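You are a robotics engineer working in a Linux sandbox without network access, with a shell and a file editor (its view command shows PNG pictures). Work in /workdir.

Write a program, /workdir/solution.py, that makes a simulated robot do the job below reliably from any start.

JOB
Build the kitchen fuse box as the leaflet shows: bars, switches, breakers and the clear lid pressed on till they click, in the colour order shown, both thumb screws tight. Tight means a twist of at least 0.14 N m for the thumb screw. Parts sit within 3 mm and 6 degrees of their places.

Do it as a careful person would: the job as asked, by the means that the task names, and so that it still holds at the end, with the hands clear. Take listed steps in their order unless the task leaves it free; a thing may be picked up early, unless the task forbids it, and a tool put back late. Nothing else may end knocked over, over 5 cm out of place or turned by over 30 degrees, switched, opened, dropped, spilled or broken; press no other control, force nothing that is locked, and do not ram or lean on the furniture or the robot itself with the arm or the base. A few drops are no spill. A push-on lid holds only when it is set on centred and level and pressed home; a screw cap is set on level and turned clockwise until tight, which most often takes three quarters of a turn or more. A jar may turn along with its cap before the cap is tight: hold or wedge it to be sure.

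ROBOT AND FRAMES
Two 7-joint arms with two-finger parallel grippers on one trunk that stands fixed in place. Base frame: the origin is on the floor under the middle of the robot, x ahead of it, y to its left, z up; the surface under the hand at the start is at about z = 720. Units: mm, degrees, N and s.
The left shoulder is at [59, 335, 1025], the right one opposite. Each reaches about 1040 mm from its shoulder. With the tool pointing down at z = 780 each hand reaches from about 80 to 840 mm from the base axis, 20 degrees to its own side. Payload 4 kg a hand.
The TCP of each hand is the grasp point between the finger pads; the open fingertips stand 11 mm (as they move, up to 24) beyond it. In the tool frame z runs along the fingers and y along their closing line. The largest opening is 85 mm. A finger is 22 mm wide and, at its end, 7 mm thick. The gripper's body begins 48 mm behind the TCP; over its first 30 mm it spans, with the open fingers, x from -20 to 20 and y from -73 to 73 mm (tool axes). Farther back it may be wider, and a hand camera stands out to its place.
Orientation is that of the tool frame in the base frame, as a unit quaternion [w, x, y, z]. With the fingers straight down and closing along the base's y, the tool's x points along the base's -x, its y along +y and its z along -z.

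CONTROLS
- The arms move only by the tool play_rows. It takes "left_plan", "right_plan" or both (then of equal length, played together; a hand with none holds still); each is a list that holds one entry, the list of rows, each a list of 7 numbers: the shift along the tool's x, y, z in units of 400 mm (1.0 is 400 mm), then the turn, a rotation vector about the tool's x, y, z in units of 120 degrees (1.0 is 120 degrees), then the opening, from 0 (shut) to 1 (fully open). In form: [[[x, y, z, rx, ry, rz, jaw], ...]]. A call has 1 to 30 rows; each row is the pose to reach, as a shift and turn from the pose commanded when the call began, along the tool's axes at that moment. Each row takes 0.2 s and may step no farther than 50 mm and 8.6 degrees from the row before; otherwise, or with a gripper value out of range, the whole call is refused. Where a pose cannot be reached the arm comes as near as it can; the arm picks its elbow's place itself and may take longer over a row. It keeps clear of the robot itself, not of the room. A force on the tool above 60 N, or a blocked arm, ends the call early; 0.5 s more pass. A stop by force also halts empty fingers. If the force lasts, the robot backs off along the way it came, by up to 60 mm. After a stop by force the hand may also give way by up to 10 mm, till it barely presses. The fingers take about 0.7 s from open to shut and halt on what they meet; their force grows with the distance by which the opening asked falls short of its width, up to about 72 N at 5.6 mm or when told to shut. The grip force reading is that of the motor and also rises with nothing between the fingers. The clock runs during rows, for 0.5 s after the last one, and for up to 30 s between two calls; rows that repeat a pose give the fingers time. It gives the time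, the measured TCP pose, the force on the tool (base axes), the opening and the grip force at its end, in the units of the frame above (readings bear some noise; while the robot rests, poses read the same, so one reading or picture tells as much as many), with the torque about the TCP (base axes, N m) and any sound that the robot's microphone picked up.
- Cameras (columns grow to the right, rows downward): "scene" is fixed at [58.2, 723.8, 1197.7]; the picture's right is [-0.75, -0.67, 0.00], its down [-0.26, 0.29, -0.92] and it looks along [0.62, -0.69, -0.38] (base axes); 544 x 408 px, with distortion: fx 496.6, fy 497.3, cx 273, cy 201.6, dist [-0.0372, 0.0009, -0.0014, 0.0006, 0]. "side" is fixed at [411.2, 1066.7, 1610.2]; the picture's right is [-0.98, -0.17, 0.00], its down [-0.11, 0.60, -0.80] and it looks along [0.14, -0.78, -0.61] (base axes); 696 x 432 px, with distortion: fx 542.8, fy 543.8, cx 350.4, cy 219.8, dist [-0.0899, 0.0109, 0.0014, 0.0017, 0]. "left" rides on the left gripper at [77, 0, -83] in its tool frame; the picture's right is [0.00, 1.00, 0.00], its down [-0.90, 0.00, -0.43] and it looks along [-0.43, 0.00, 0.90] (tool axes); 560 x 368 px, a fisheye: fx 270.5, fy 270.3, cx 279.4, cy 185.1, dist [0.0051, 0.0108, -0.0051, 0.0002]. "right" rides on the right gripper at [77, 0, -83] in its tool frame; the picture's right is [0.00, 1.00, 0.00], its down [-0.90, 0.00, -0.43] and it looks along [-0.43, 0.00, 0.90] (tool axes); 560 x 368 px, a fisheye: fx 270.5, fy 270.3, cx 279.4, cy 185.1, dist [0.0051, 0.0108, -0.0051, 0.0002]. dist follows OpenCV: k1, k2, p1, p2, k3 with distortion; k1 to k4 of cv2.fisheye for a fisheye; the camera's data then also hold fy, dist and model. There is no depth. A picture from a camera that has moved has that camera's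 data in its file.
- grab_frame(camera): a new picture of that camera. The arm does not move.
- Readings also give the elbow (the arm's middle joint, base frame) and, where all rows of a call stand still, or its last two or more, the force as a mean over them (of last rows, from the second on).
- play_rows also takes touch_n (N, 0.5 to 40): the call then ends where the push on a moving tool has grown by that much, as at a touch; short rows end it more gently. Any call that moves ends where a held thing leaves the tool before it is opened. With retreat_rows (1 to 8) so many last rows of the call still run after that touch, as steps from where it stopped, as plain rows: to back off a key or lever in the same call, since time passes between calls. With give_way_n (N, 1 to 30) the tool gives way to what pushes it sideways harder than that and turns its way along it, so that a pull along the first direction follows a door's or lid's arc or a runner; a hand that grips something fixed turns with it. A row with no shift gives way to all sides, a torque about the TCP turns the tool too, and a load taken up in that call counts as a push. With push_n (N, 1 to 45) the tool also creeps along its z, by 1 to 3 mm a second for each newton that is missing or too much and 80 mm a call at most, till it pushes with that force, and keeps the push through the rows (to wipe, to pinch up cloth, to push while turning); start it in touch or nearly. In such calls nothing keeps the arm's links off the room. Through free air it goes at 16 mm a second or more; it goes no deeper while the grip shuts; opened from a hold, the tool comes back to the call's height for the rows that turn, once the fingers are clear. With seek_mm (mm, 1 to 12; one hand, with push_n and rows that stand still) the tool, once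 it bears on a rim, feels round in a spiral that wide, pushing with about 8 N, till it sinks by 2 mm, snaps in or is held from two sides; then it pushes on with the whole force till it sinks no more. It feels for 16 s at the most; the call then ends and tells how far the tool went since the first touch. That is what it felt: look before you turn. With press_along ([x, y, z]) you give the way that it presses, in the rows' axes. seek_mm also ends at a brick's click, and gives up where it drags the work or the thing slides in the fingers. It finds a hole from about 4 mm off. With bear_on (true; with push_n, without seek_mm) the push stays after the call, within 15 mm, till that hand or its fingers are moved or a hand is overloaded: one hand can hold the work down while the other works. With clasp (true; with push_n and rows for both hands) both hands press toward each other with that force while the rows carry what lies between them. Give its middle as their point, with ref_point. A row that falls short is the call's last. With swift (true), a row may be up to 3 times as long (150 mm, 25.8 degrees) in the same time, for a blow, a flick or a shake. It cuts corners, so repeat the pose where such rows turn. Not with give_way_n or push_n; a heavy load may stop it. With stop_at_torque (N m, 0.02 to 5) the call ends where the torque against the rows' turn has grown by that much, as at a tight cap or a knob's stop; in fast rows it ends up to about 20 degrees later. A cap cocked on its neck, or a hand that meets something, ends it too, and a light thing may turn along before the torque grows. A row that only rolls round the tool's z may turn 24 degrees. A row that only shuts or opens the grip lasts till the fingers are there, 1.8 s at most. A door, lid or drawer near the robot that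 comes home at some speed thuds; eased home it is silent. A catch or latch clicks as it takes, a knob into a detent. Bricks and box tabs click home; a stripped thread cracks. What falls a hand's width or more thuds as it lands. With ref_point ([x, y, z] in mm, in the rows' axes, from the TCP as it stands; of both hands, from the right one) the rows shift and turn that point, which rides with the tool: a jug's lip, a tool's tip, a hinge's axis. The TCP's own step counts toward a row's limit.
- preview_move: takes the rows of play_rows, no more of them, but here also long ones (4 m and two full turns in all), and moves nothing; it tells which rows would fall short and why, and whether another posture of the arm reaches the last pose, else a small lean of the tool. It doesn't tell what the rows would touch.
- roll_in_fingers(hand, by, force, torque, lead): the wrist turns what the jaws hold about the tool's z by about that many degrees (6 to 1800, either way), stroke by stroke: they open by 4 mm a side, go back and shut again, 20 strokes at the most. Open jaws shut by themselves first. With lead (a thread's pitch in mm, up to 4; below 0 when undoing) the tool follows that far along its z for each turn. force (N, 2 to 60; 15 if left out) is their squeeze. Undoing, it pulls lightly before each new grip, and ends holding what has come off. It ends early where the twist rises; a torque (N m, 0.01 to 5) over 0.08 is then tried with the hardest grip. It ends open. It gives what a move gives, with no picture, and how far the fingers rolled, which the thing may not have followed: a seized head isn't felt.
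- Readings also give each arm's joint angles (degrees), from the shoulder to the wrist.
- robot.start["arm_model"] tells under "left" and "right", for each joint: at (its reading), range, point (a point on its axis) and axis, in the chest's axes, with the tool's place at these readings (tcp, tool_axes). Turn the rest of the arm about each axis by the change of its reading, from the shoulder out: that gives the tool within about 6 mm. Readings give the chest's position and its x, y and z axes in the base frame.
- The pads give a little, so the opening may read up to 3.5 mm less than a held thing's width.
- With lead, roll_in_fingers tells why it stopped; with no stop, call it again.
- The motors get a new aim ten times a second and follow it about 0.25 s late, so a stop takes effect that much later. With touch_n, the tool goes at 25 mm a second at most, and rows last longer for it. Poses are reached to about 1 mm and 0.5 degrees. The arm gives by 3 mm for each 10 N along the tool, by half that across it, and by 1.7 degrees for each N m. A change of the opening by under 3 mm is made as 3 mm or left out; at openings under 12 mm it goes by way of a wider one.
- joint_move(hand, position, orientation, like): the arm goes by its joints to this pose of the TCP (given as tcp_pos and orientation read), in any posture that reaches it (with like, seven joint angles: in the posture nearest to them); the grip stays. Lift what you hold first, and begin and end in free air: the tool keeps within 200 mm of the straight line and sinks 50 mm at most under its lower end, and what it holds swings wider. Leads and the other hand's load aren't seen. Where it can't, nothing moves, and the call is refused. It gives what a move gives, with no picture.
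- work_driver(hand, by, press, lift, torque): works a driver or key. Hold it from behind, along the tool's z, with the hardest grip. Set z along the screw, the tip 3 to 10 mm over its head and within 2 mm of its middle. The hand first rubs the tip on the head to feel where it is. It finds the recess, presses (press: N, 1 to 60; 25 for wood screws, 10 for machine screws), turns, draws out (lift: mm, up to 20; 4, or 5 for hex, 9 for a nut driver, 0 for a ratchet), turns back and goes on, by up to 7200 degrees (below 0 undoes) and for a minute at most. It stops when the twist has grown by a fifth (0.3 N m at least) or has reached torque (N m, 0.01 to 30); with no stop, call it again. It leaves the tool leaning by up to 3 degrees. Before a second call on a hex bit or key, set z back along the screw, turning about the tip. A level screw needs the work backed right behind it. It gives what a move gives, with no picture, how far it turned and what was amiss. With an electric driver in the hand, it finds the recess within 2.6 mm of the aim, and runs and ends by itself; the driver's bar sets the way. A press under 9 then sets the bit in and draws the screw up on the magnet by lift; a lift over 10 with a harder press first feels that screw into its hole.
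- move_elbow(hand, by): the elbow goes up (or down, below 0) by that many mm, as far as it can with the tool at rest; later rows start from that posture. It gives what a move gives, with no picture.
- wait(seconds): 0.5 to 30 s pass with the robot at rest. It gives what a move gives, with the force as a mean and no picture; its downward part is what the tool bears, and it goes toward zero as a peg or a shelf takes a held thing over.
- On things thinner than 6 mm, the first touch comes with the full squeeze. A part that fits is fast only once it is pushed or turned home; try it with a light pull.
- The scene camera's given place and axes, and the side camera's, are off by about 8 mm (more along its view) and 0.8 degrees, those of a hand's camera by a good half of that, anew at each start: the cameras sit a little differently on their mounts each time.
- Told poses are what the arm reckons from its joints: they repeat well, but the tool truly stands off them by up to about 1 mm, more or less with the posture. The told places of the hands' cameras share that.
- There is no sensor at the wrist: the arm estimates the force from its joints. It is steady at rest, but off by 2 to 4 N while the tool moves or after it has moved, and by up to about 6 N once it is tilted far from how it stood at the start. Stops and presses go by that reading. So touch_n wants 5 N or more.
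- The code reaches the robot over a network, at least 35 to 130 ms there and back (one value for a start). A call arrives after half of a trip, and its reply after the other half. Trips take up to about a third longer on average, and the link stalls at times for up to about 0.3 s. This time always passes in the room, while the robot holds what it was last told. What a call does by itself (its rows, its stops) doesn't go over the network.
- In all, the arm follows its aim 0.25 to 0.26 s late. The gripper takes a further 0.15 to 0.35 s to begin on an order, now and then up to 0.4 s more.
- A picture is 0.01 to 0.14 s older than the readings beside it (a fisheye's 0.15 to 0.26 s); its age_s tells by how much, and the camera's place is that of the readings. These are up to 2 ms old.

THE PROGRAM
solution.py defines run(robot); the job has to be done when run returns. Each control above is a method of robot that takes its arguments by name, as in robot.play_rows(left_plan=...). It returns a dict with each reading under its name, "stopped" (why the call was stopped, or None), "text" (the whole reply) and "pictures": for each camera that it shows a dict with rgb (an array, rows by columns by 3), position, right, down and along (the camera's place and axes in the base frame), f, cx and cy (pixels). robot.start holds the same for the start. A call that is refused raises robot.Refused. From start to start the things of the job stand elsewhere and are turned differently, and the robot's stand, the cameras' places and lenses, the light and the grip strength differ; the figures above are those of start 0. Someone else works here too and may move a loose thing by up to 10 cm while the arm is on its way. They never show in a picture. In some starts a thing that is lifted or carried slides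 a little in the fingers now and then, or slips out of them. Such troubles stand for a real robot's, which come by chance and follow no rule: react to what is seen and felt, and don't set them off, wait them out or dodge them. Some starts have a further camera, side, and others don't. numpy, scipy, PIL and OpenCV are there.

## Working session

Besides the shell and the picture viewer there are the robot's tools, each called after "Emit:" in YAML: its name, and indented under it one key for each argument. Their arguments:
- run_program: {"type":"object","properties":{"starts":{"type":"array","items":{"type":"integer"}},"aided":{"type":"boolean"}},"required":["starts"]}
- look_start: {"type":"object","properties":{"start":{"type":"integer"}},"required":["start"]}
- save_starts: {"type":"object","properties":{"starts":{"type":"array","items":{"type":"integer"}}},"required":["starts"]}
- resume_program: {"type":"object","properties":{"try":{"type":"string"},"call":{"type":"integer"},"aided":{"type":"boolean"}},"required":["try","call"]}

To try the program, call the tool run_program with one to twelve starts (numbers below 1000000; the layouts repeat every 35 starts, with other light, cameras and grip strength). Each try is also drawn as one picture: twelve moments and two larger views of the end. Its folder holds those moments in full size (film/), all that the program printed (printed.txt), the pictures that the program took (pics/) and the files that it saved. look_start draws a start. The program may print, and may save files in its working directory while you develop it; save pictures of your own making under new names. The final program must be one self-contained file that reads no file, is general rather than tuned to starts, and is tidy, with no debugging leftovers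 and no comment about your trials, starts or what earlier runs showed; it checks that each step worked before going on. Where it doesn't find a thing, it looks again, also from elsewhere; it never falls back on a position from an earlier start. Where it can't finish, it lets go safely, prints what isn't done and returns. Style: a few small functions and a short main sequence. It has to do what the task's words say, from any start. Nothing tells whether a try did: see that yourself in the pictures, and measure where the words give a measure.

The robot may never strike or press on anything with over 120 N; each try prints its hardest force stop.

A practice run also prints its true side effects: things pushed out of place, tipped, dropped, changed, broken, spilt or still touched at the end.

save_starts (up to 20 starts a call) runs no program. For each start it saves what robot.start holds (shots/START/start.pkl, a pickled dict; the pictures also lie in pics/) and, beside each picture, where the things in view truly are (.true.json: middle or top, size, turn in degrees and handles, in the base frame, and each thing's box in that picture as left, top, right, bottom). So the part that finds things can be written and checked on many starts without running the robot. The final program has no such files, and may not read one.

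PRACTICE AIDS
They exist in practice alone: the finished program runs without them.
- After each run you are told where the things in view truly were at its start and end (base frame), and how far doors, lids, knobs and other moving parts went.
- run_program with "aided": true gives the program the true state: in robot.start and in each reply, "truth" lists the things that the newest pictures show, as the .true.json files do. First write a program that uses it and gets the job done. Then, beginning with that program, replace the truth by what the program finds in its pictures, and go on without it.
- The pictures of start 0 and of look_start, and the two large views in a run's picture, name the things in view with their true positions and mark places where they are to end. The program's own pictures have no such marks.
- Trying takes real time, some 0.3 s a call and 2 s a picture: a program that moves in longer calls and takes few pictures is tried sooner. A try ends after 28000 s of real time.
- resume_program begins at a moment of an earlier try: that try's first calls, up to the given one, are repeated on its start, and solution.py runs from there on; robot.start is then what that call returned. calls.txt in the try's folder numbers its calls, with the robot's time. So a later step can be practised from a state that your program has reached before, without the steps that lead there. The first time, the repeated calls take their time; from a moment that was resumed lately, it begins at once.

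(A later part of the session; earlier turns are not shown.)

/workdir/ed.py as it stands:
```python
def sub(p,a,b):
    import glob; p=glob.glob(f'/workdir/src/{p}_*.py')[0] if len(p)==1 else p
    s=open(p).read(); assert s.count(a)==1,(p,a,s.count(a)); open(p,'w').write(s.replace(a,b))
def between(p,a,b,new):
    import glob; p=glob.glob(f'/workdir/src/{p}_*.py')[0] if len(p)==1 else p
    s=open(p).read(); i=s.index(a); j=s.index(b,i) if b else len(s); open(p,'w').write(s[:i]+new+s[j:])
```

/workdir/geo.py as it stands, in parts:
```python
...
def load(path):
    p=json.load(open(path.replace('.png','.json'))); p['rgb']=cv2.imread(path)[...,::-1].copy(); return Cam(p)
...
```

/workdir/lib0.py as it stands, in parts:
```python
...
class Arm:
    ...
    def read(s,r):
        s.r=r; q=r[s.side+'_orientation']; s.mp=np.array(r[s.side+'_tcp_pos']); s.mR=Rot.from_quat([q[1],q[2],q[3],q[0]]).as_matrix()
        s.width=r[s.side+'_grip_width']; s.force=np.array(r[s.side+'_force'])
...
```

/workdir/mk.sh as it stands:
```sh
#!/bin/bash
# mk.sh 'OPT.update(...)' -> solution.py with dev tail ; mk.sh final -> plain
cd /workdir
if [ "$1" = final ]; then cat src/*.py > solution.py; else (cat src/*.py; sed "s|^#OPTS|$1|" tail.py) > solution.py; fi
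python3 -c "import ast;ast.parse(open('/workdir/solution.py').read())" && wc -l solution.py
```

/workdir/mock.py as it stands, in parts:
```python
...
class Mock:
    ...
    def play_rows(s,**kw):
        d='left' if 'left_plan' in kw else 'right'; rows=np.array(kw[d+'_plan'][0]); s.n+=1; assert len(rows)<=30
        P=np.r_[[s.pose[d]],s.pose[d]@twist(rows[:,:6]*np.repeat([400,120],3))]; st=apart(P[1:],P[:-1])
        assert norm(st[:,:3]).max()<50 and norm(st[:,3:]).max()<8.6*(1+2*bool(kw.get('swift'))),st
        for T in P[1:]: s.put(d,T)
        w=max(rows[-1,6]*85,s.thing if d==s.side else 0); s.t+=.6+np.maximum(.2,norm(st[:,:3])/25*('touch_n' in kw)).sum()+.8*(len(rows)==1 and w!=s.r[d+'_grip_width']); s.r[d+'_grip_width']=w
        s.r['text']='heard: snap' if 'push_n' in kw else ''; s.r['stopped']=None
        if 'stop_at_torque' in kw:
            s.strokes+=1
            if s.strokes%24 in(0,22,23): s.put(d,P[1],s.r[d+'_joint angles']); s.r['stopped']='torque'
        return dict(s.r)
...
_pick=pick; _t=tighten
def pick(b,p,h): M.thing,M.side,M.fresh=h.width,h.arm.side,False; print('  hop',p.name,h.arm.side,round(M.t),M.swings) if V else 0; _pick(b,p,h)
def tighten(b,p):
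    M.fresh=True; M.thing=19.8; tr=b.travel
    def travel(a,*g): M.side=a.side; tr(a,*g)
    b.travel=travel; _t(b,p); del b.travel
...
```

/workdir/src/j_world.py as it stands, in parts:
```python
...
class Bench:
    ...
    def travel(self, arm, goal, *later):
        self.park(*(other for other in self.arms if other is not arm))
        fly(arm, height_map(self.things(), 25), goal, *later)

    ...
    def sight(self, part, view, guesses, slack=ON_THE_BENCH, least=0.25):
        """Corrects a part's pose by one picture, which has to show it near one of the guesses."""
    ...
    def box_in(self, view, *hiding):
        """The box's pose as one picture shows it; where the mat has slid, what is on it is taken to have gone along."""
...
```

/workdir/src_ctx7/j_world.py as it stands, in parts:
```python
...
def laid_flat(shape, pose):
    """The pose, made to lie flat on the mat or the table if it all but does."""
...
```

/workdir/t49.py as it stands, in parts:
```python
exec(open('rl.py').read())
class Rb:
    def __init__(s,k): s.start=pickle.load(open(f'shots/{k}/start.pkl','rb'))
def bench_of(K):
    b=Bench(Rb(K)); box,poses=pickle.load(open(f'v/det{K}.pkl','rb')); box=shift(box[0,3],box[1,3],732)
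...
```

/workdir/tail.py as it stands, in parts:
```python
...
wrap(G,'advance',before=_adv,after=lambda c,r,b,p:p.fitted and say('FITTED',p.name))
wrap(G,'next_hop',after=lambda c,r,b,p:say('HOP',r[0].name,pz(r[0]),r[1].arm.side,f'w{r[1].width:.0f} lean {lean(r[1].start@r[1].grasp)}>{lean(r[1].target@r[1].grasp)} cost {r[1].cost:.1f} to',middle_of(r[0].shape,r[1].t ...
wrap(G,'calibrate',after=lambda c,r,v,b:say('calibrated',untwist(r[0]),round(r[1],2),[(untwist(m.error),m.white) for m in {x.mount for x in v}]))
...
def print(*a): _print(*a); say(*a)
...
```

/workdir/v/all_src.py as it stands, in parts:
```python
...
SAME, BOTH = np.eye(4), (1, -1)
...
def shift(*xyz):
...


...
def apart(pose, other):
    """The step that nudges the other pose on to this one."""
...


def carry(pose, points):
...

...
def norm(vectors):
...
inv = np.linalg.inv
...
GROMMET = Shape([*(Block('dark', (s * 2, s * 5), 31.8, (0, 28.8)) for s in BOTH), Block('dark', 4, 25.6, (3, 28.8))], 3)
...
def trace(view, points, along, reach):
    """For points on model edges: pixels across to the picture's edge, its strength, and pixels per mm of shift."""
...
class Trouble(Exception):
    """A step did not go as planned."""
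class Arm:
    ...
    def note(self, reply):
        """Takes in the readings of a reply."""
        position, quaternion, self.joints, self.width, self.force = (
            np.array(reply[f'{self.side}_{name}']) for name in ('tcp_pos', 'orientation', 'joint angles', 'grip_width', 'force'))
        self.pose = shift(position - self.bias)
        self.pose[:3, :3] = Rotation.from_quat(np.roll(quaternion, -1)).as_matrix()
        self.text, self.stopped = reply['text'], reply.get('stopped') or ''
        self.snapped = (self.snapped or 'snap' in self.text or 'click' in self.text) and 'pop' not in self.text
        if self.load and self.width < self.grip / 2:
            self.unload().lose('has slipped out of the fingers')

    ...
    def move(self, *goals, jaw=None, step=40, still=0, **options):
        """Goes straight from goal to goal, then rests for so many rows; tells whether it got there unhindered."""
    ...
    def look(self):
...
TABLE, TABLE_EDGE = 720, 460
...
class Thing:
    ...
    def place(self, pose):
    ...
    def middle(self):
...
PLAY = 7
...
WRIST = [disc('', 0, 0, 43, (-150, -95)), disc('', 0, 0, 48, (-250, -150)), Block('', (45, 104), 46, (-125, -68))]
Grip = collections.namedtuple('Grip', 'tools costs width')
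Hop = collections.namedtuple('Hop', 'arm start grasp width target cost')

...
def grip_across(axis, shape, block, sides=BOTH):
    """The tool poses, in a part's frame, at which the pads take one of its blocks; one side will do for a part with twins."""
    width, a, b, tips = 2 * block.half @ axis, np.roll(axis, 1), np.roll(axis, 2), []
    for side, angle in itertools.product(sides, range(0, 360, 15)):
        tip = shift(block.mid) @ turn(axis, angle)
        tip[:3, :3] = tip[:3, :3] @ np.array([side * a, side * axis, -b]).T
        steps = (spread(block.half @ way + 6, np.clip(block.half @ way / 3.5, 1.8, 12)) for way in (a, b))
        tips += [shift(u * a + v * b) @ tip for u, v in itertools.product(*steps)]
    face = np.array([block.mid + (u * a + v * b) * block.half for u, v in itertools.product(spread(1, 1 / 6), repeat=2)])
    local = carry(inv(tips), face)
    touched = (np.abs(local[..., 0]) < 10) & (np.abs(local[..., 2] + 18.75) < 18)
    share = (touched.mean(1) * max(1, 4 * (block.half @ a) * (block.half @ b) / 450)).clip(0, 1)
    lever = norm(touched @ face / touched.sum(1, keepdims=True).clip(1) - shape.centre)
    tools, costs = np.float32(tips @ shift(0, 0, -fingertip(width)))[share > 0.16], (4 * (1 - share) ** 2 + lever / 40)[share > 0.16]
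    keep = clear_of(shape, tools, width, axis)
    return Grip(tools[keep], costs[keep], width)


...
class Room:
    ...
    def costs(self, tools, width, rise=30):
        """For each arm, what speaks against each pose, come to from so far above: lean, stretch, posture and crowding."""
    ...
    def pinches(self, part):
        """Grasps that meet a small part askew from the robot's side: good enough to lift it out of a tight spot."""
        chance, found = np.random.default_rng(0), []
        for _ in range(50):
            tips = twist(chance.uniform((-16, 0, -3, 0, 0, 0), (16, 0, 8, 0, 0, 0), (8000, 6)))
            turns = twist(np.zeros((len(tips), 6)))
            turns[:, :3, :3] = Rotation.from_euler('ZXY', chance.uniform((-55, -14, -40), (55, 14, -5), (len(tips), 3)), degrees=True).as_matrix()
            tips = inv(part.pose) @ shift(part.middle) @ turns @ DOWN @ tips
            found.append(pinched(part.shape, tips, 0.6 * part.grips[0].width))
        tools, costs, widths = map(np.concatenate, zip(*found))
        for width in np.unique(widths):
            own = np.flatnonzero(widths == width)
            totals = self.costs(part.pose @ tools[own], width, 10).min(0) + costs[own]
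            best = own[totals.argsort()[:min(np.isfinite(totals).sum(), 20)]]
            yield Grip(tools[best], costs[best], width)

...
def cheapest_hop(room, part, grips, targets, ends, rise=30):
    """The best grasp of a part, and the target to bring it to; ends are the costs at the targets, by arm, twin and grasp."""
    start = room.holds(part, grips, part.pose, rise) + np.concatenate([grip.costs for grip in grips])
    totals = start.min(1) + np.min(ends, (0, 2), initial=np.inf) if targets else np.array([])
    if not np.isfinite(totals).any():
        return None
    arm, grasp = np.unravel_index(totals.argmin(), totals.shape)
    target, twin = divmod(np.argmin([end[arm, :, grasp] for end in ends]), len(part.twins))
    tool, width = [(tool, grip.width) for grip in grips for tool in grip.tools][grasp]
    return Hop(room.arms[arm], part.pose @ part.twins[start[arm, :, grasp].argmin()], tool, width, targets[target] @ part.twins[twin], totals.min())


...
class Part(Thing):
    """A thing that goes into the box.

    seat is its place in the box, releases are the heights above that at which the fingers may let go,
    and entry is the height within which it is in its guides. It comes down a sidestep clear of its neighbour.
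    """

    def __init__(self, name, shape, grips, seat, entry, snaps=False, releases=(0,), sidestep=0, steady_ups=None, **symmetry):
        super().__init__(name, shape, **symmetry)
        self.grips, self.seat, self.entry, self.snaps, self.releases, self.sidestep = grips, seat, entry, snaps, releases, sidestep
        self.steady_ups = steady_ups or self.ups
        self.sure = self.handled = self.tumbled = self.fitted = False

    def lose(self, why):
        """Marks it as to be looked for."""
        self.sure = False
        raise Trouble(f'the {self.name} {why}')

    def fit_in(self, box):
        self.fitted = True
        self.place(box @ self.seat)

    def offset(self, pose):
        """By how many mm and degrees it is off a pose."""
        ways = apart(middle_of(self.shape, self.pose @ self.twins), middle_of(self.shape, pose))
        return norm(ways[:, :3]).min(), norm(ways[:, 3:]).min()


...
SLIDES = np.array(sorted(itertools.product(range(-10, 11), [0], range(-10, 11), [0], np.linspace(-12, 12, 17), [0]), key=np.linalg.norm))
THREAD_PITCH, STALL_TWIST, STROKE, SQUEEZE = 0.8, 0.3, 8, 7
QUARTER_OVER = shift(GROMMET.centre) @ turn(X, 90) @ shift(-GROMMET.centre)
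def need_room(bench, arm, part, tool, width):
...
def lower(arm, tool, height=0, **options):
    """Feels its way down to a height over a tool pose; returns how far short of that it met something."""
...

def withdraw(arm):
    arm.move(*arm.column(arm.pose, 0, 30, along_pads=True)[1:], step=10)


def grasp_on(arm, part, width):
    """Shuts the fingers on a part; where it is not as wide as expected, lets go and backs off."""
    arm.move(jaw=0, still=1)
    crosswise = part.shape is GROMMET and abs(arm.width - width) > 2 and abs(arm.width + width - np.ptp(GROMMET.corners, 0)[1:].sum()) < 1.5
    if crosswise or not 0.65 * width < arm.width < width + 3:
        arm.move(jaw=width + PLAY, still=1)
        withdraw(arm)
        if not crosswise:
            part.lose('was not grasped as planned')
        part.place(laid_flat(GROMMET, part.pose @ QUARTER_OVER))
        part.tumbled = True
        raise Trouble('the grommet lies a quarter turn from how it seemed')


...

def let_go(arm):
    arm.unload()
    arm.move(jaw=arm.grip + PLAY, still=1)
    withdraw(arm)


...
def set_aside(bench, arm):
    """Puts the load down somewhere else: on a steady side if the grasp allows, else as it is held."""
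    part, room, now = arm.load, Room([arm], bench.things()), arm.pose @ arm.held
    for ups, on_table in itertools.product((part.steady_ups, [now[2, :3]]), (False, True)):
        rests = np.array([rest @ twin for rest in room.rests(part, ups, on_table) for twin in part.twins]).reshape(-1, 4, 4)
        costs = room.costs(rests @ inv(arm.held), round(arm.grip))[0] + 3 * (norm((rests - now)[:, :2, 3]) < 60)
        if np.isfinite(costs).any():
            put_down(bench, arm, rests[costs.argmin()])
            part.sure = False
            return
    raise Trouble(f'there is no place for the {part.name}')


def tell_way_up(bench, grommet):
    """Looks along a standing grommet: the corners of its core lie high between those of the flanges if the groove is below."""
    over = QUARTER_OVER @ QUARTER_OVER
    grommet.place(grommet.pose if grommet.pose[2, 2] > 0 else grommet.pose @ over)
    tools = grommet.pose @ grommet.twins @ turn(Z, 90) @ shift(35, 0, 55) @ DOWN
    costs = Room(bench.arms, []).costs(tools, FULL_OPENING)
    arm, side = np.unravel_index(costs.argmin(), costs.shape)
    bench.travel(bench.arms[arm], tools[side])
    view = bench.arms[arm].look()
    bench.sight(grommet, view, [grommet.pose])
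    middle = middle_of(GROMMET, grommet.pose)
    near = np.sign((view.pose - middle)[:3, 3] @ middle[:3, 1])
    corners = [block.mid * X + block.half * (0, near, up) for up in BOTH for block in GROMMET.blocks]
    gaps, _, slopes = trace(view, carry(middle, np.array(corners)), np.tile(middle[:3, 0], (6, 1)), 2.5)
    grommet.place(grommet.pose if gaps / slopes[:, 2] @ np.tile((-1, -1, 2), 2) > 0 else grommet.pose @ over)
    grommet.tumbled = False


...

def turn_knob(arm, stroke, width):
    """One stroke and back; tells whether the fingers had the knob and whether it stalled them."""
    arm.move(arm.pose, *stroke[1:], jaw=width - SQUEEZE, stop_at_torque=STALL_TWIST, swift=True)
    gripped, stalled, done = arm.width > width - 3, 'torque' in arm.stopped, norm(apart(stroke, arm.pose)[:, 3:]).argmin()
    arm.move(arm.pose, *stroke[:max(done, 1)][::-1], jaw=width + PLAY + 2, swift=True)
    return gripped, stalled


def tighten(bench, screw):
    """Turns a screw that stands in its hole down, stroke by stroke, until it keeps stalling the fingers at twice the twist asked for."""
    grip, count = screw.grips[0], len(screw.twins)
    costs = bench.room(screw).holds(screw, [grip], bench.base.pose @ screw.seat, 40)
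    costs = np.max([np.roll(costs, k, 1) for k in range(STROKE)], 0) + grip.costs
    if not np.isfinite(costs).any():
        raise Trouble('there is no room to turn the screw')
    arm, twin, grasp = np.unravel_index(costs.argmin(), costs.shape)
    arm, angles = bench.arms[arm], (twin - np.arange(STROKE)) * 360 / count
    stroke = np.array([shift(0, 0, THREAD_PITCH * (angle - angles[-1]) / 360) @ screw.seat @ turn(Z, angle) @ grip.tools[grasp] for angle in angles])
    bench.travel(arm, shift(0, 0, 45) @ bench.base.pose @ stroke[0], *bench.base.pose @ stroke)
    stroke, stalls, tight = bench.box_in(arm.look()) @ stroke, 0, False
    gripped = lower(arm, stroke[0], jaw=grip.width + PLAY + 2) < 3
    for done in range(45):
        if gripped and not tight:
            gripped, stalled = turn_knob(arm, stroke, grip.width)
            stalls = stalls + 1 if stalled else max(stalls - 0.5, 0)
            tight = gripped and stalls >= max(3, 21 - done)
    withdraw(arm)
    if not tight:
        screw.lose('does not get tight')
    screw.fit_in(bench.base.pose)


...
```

View /workdir/v/a.png

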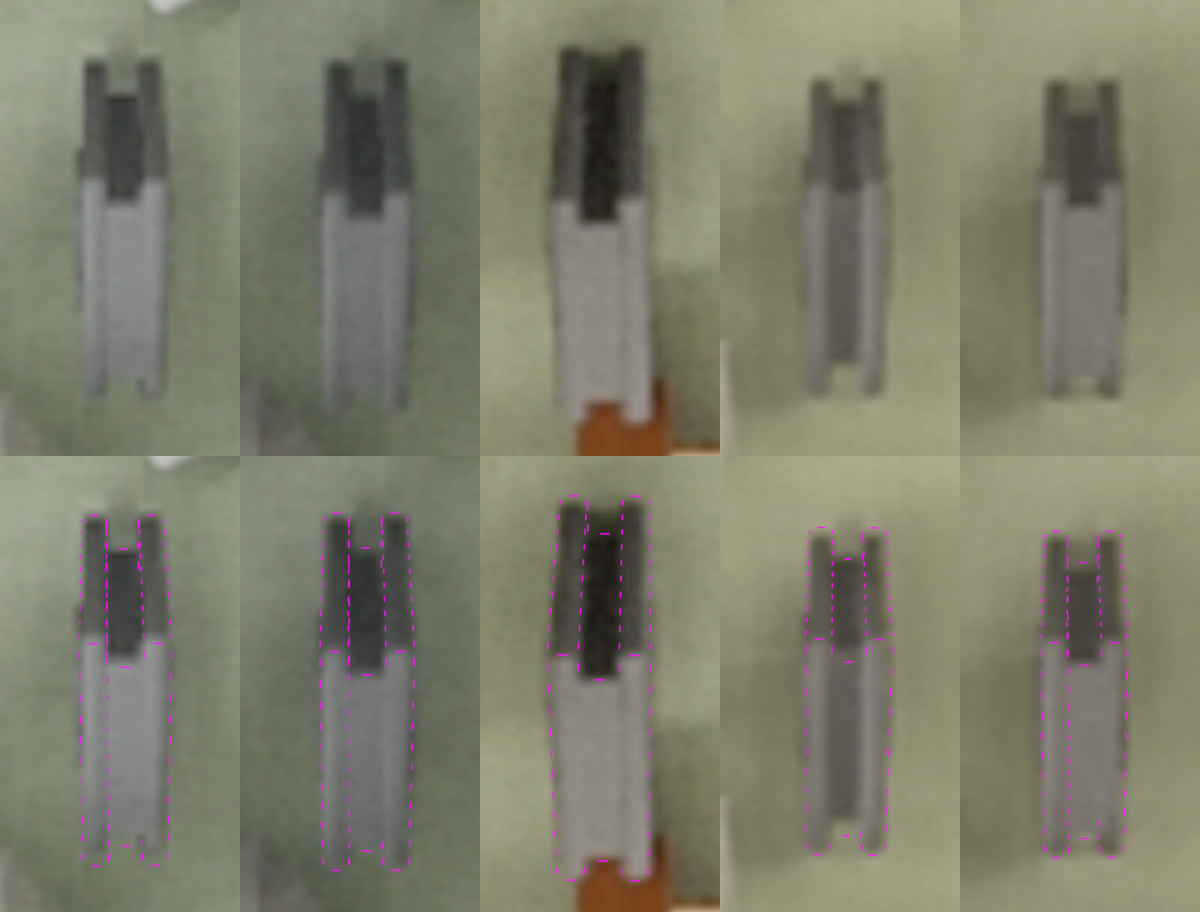

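```bash
cd /workdir; cat > /tmp/e5.py <<'E'
exec(open('/workdir/ed.py').read())
sub('k','''    corners = [block.mid * X + block.half * (0, near, up) for up in BOTH for block in GROMMET.blocks]
    gaps, _, slopes = trace(view, carry(middle, np.array(corners)), np.tile(middle[:3, 0], (6, 1)), 2.5)
    grommet.place(grommet.pose if gaps / slopes[:, 2] @ np.tile((-1, -1, 2), 2) > 0 else grommet.pose @ over)
''','''    corners = [block.mid * X + block.half * (0, end * near, up) for end, up in ((1, -1), (1, 1), (-1, 1)) for block in GROMMET.blocks]
    gaps, _, slopes = trace(view, carry(middle, np.array(corners)), np.tile(middle[:3, 0], (9, 1)), 2.5)
    rises = (gaps / slopes[:, 2]).reshape(3, 3) @ (-0.5, -0.5, 1)
    grommet.place(grommet.pose if np.median(rises) > 0 else grommet.pose @ over)
''')
sub('h',"""Grip = collections.namedtuple('Grip', 'tools costs width')
Hop = collections.namedtuple('Hop', 'arm start grasp width target cost')""","""Grip = collections.namedtuple('Grip', 'tools costs width leeway')
Hop = collections.namedtuple('Hop', 'arm start grasp grip target cost')""")
sub('h','return Grip(tools[keep], costs[keep], width)','return Grip(tools[keep], costs[keep], width, 2.5)')
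sub('h','''        chance, found = np.random.default_rng(0), []
''','''        chance, least, found = np.random.default_rng(), 0.6 * part.grips[0].width, []
''')
sub('h','tips, 0.6 * part.grips[0].width))','tips, least))')
sub('h','Grip(tools[best], costs[best], width)','Grip(tools[best], costs[best], width, max(width - least, PLAY - 1))')
sub('h','''np.concatenate([grip.costs for grip in grips])
    totals''','''np.concatenate([grip.costs + 2 * part.misses[grip.width] for grip in grips])
    totals''')
sub('h','''    tool, width = [(tool, grip.width) for grip in grips for tool in grip.tools][grasp]''','''    tool, grip = [(tool, grip) for grip in grips for tool in grip.tools][grasp]''')
sub('h','argmin()], tool, width, targets','argmin()], tool, grip, targets')
sub('i','''        self.steady_ups = steady_ups or self.ups
''','''        self.steady_ups, self.misses = steady_ups or self.ups, collections.Counter()
''')
sub('i','''clear of its neighbour.
''','''clear of its neighbour.
    misses counts, by their width, the grasps that did not hold it.
''')
between('k','def grasp_on(','def let_go','''def grasp_on(arm, part, grip):
    """Shuts the fingers on a part; where it is not as wide as expected, lets go and backs off."""
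    arm.move(jaw=0, still=1)
    if abs(arm.width - grip.width) > grip.leeway:
        crosswise = part.shape is GROMMET and abs(arm.width + grip.width - np.ptp(GROMMET.corners, 0)[1:].sum()) < 1.5
        arm.move(jaw=grip.width + PLAY, still=1)
        withdraw(arm)
        if not crosswise:
            part.misses[grip.width] += 1
            part.lose('was not grasped as planned')
        part.place(laid_flat(GROMMET, part.pose @ QUARTER_OVER))
        part.tumbled = True
        raise Trouble('the grommet lies a quarter turn from how it seemed')


def pick(bench, part, hop):
    """Grasps a part where the hand's camera shows it, and lifts it."""
    arm, grasp = hop.arm, inv(part.pose) @ hop.start @ hop.grasp
    bench.travel(arm, shift(0, 0, 45) @ part.pose @ grasp)
    bench.sight(part, arm.look(), [part.pose])
    tool = part.pose @ grasp
    need_room(bench, arm, part, tool, hop.grip.width)
    if lower(arm, tool, jaw=hop.grip.width + PLAY) > 3:
        bench.stale = True
        part.misses[hop.grip.width] += 1
        withdraw(arm)
        part.lose('is not free for the fingers')
    miss = (inv(tool) @ arm.pose)[:3, 3]
    grasp_on(arm, part, hop.grip)
    arm.load, arm.held, arm.grip, part.handled = part, shift(-miss * (1, 0, 1)) @ inv(hop.grasp), float(arm.width), True
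    withdraw(arm)


''')
sub('k','''    """Puts the load down somewhere else: on a steady side if the grasp allows, else as it is held."""''','''    """Puts the load down somewhere else: on a steady side if the grasp allows, else as it is held, and at the worst on the spot."""''')
sub('k','''    raise Trouble(f'there is no place for the {part.name}')
''','''    lower(arm, shift(0, 0, TABLE - carry(now, part.shape.corners)[:, 2].min()) @ arm.pose)
    let_go(arm)
    part.lose('had to be let go where it was')
''')
sub('e','''self.joints, self.width, self.force = (
            np.array(reply[f'{self.side}_{name}']) for name in ('tcp_pos', 'orientation', 'joint angles', 'grip_width', 'force'))''',
'''self.joints, self.width, self.force, self.squeeze = (
            np.array(reply[f'{self.side}_{name}']) for name in ('tcp_pos', 'orientation', 'joint angles', 'grip_width', 'force', 'grasp_force'))''')
sub('k','THREAD_PITCH, STALL_TWIST, STROKE, SQUEEZE = 0.8, 0.3, 8, 7','THREAD_PITCH, STROKE, STALL_TWIST, SQUEEZE = 0.8, 8, 0.3, 33')
between('k','def turn_knob(','def tighten(','''def turn_knob(arm, stroke, width):
    """Turns a knob on, stroke by stroke; tells whether it came to stall the fingers again and again.

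    The squeeze is kept where the fingers would slip before the thread is strained.
    The arm's torque reading is rough, so a stall counts only among others, and the less the earlier it comes.
    """
    bite, stalls = 6, 0
    for count in range(50):
        arm.move(arm.pose, *stroke[1:], jaw=width - bite, stop_at_torque=STALL_TWIST, swift=True)
        gripped, done = arm.width > width - 3, norm(apart(stroke, arm.pose)[:, 3:]).argmin()
        stalls = stalls + 1 if 'torque' in arm.stopped else max(stalls - 0.5, 0)
        bite = np.clip(bite + (SQUEEZE - arm.squeeze) / 10, 3, 7.7)
        arm.move(arm.pose, *stroke[:max(done, 1)][::-1], jaw=width + PLAY + 2, swift=True)
        if not gripped or stalls >= max(5, 28 - count):
            return gripped
    return False


''')
between('k','''    stroke, stalls, tight = bench''','''    withdraw(arm)
    if not tight''','''    stroke = bench.box_in(arm.look()) @ stroke
    tight = lower(arm, stroke[0], jaw=grip.width + PLAY + 2) < 3 and turn_knob(arm, stroke, grip.width)
''')
sub('k','''    """Turns a screw that stands in its hole down, stroke by stroke, until it keeps stalling the fingers at twice the twist asked for."""''','''    """Turns a screw that stands in its hole down until it puts up twice the twist that is asked for."""''')
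sub('/workdir/tail.py',"w{r[1].width:.0f}","w{r[1].grip.width:.0f}")
sub('/workdir/mock.py',"=h.width,","=h.grip.width,")
sub('/workdir/mock.py',"s.strokes%24 in(0,22,23)","s.strokes%28 in(0,23,24,25,26,27)")
E
python3 /tmp/e5.py; grep -n "hop.width\|\.width" src/[hl]*.py; OMP_NUM_THREADS=1 timeout 500 python3 mock.py 20 2>&1 | tail -12; sed -n '/^def passing_over/,/^def find_box/p' src/j_world.py | head -3; grep -n "pose is None" t49.py; python3 -c "
import pickle
for k in range(35):
    b,p=pickle.load(open(f'/workdir/v/det{k}.pkl','rb')); m=[i for i,x in enumerate(p) if x is None]
    if m: print(k,m)
"
```

```text
src/h_plan.py:113:        return np.concatenate([self.costs(pose @ part.twins[:, None] @ grip.tools, grip.width, rise) for grip in grips], -1)
src/h_plan.py:120:        chance, least, found = np.random.default_rng(), 0.6 * part.grips[0].width, []
src/h_plan.py:154:    start = room.holds(part, grips, part.pose, rise) + np.concatenate([grip.costs + 2 * part.misses[grip.width] for grip in grips])
  hop black breaker right 907 36
  hop orange breaker right 940 36
  hop green breaker right 974 36
  hop blank module right 1035 36
  hop blank module left 1069 36
  hop thumb screw left 1129 36
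  hop cover left 1154 36
  hop thumb screw right 1184 36
  hop thumb screw right 1364 36
  hop clear lid left 1539 38
The fuse box is built.
20 sim 1586 calls 834 pics 125 swings 40 cpu 69
def passing_over(arm, heights, tools, gap):
    """The tool poses, raised to a level at which the hand and its load clear the heights, and drawn within reach."""
    widths = [round(arm.grip)] if arm.load else [0, FULL_OPENING - PLAY]
0 [20]
1 [20]
2 [20]
3 [20]
4 [20]
5 [20]
6 [20]
7 [20]
8 [20]
9 [20]
10 [20]
11 [20]
12 [20]
13 [20]
14 [20]
15 [20]
16 [20]
17 [20]
18 [20]
19 [20]
20 [20]
21 [20]
22 [20]
23 [20]
24 [20]
25 [20]
26 [20]
27 [20]
28 [20]
29 [20]
30 [20]
31 [20]
32 [14, 20]
33 [20]
34 [20]
```

```bash
cd /workdir; ./mk.sh "OPT.update(patience=6,go_on=1,only=(15,))"
```

```text
1830 solution.py
```

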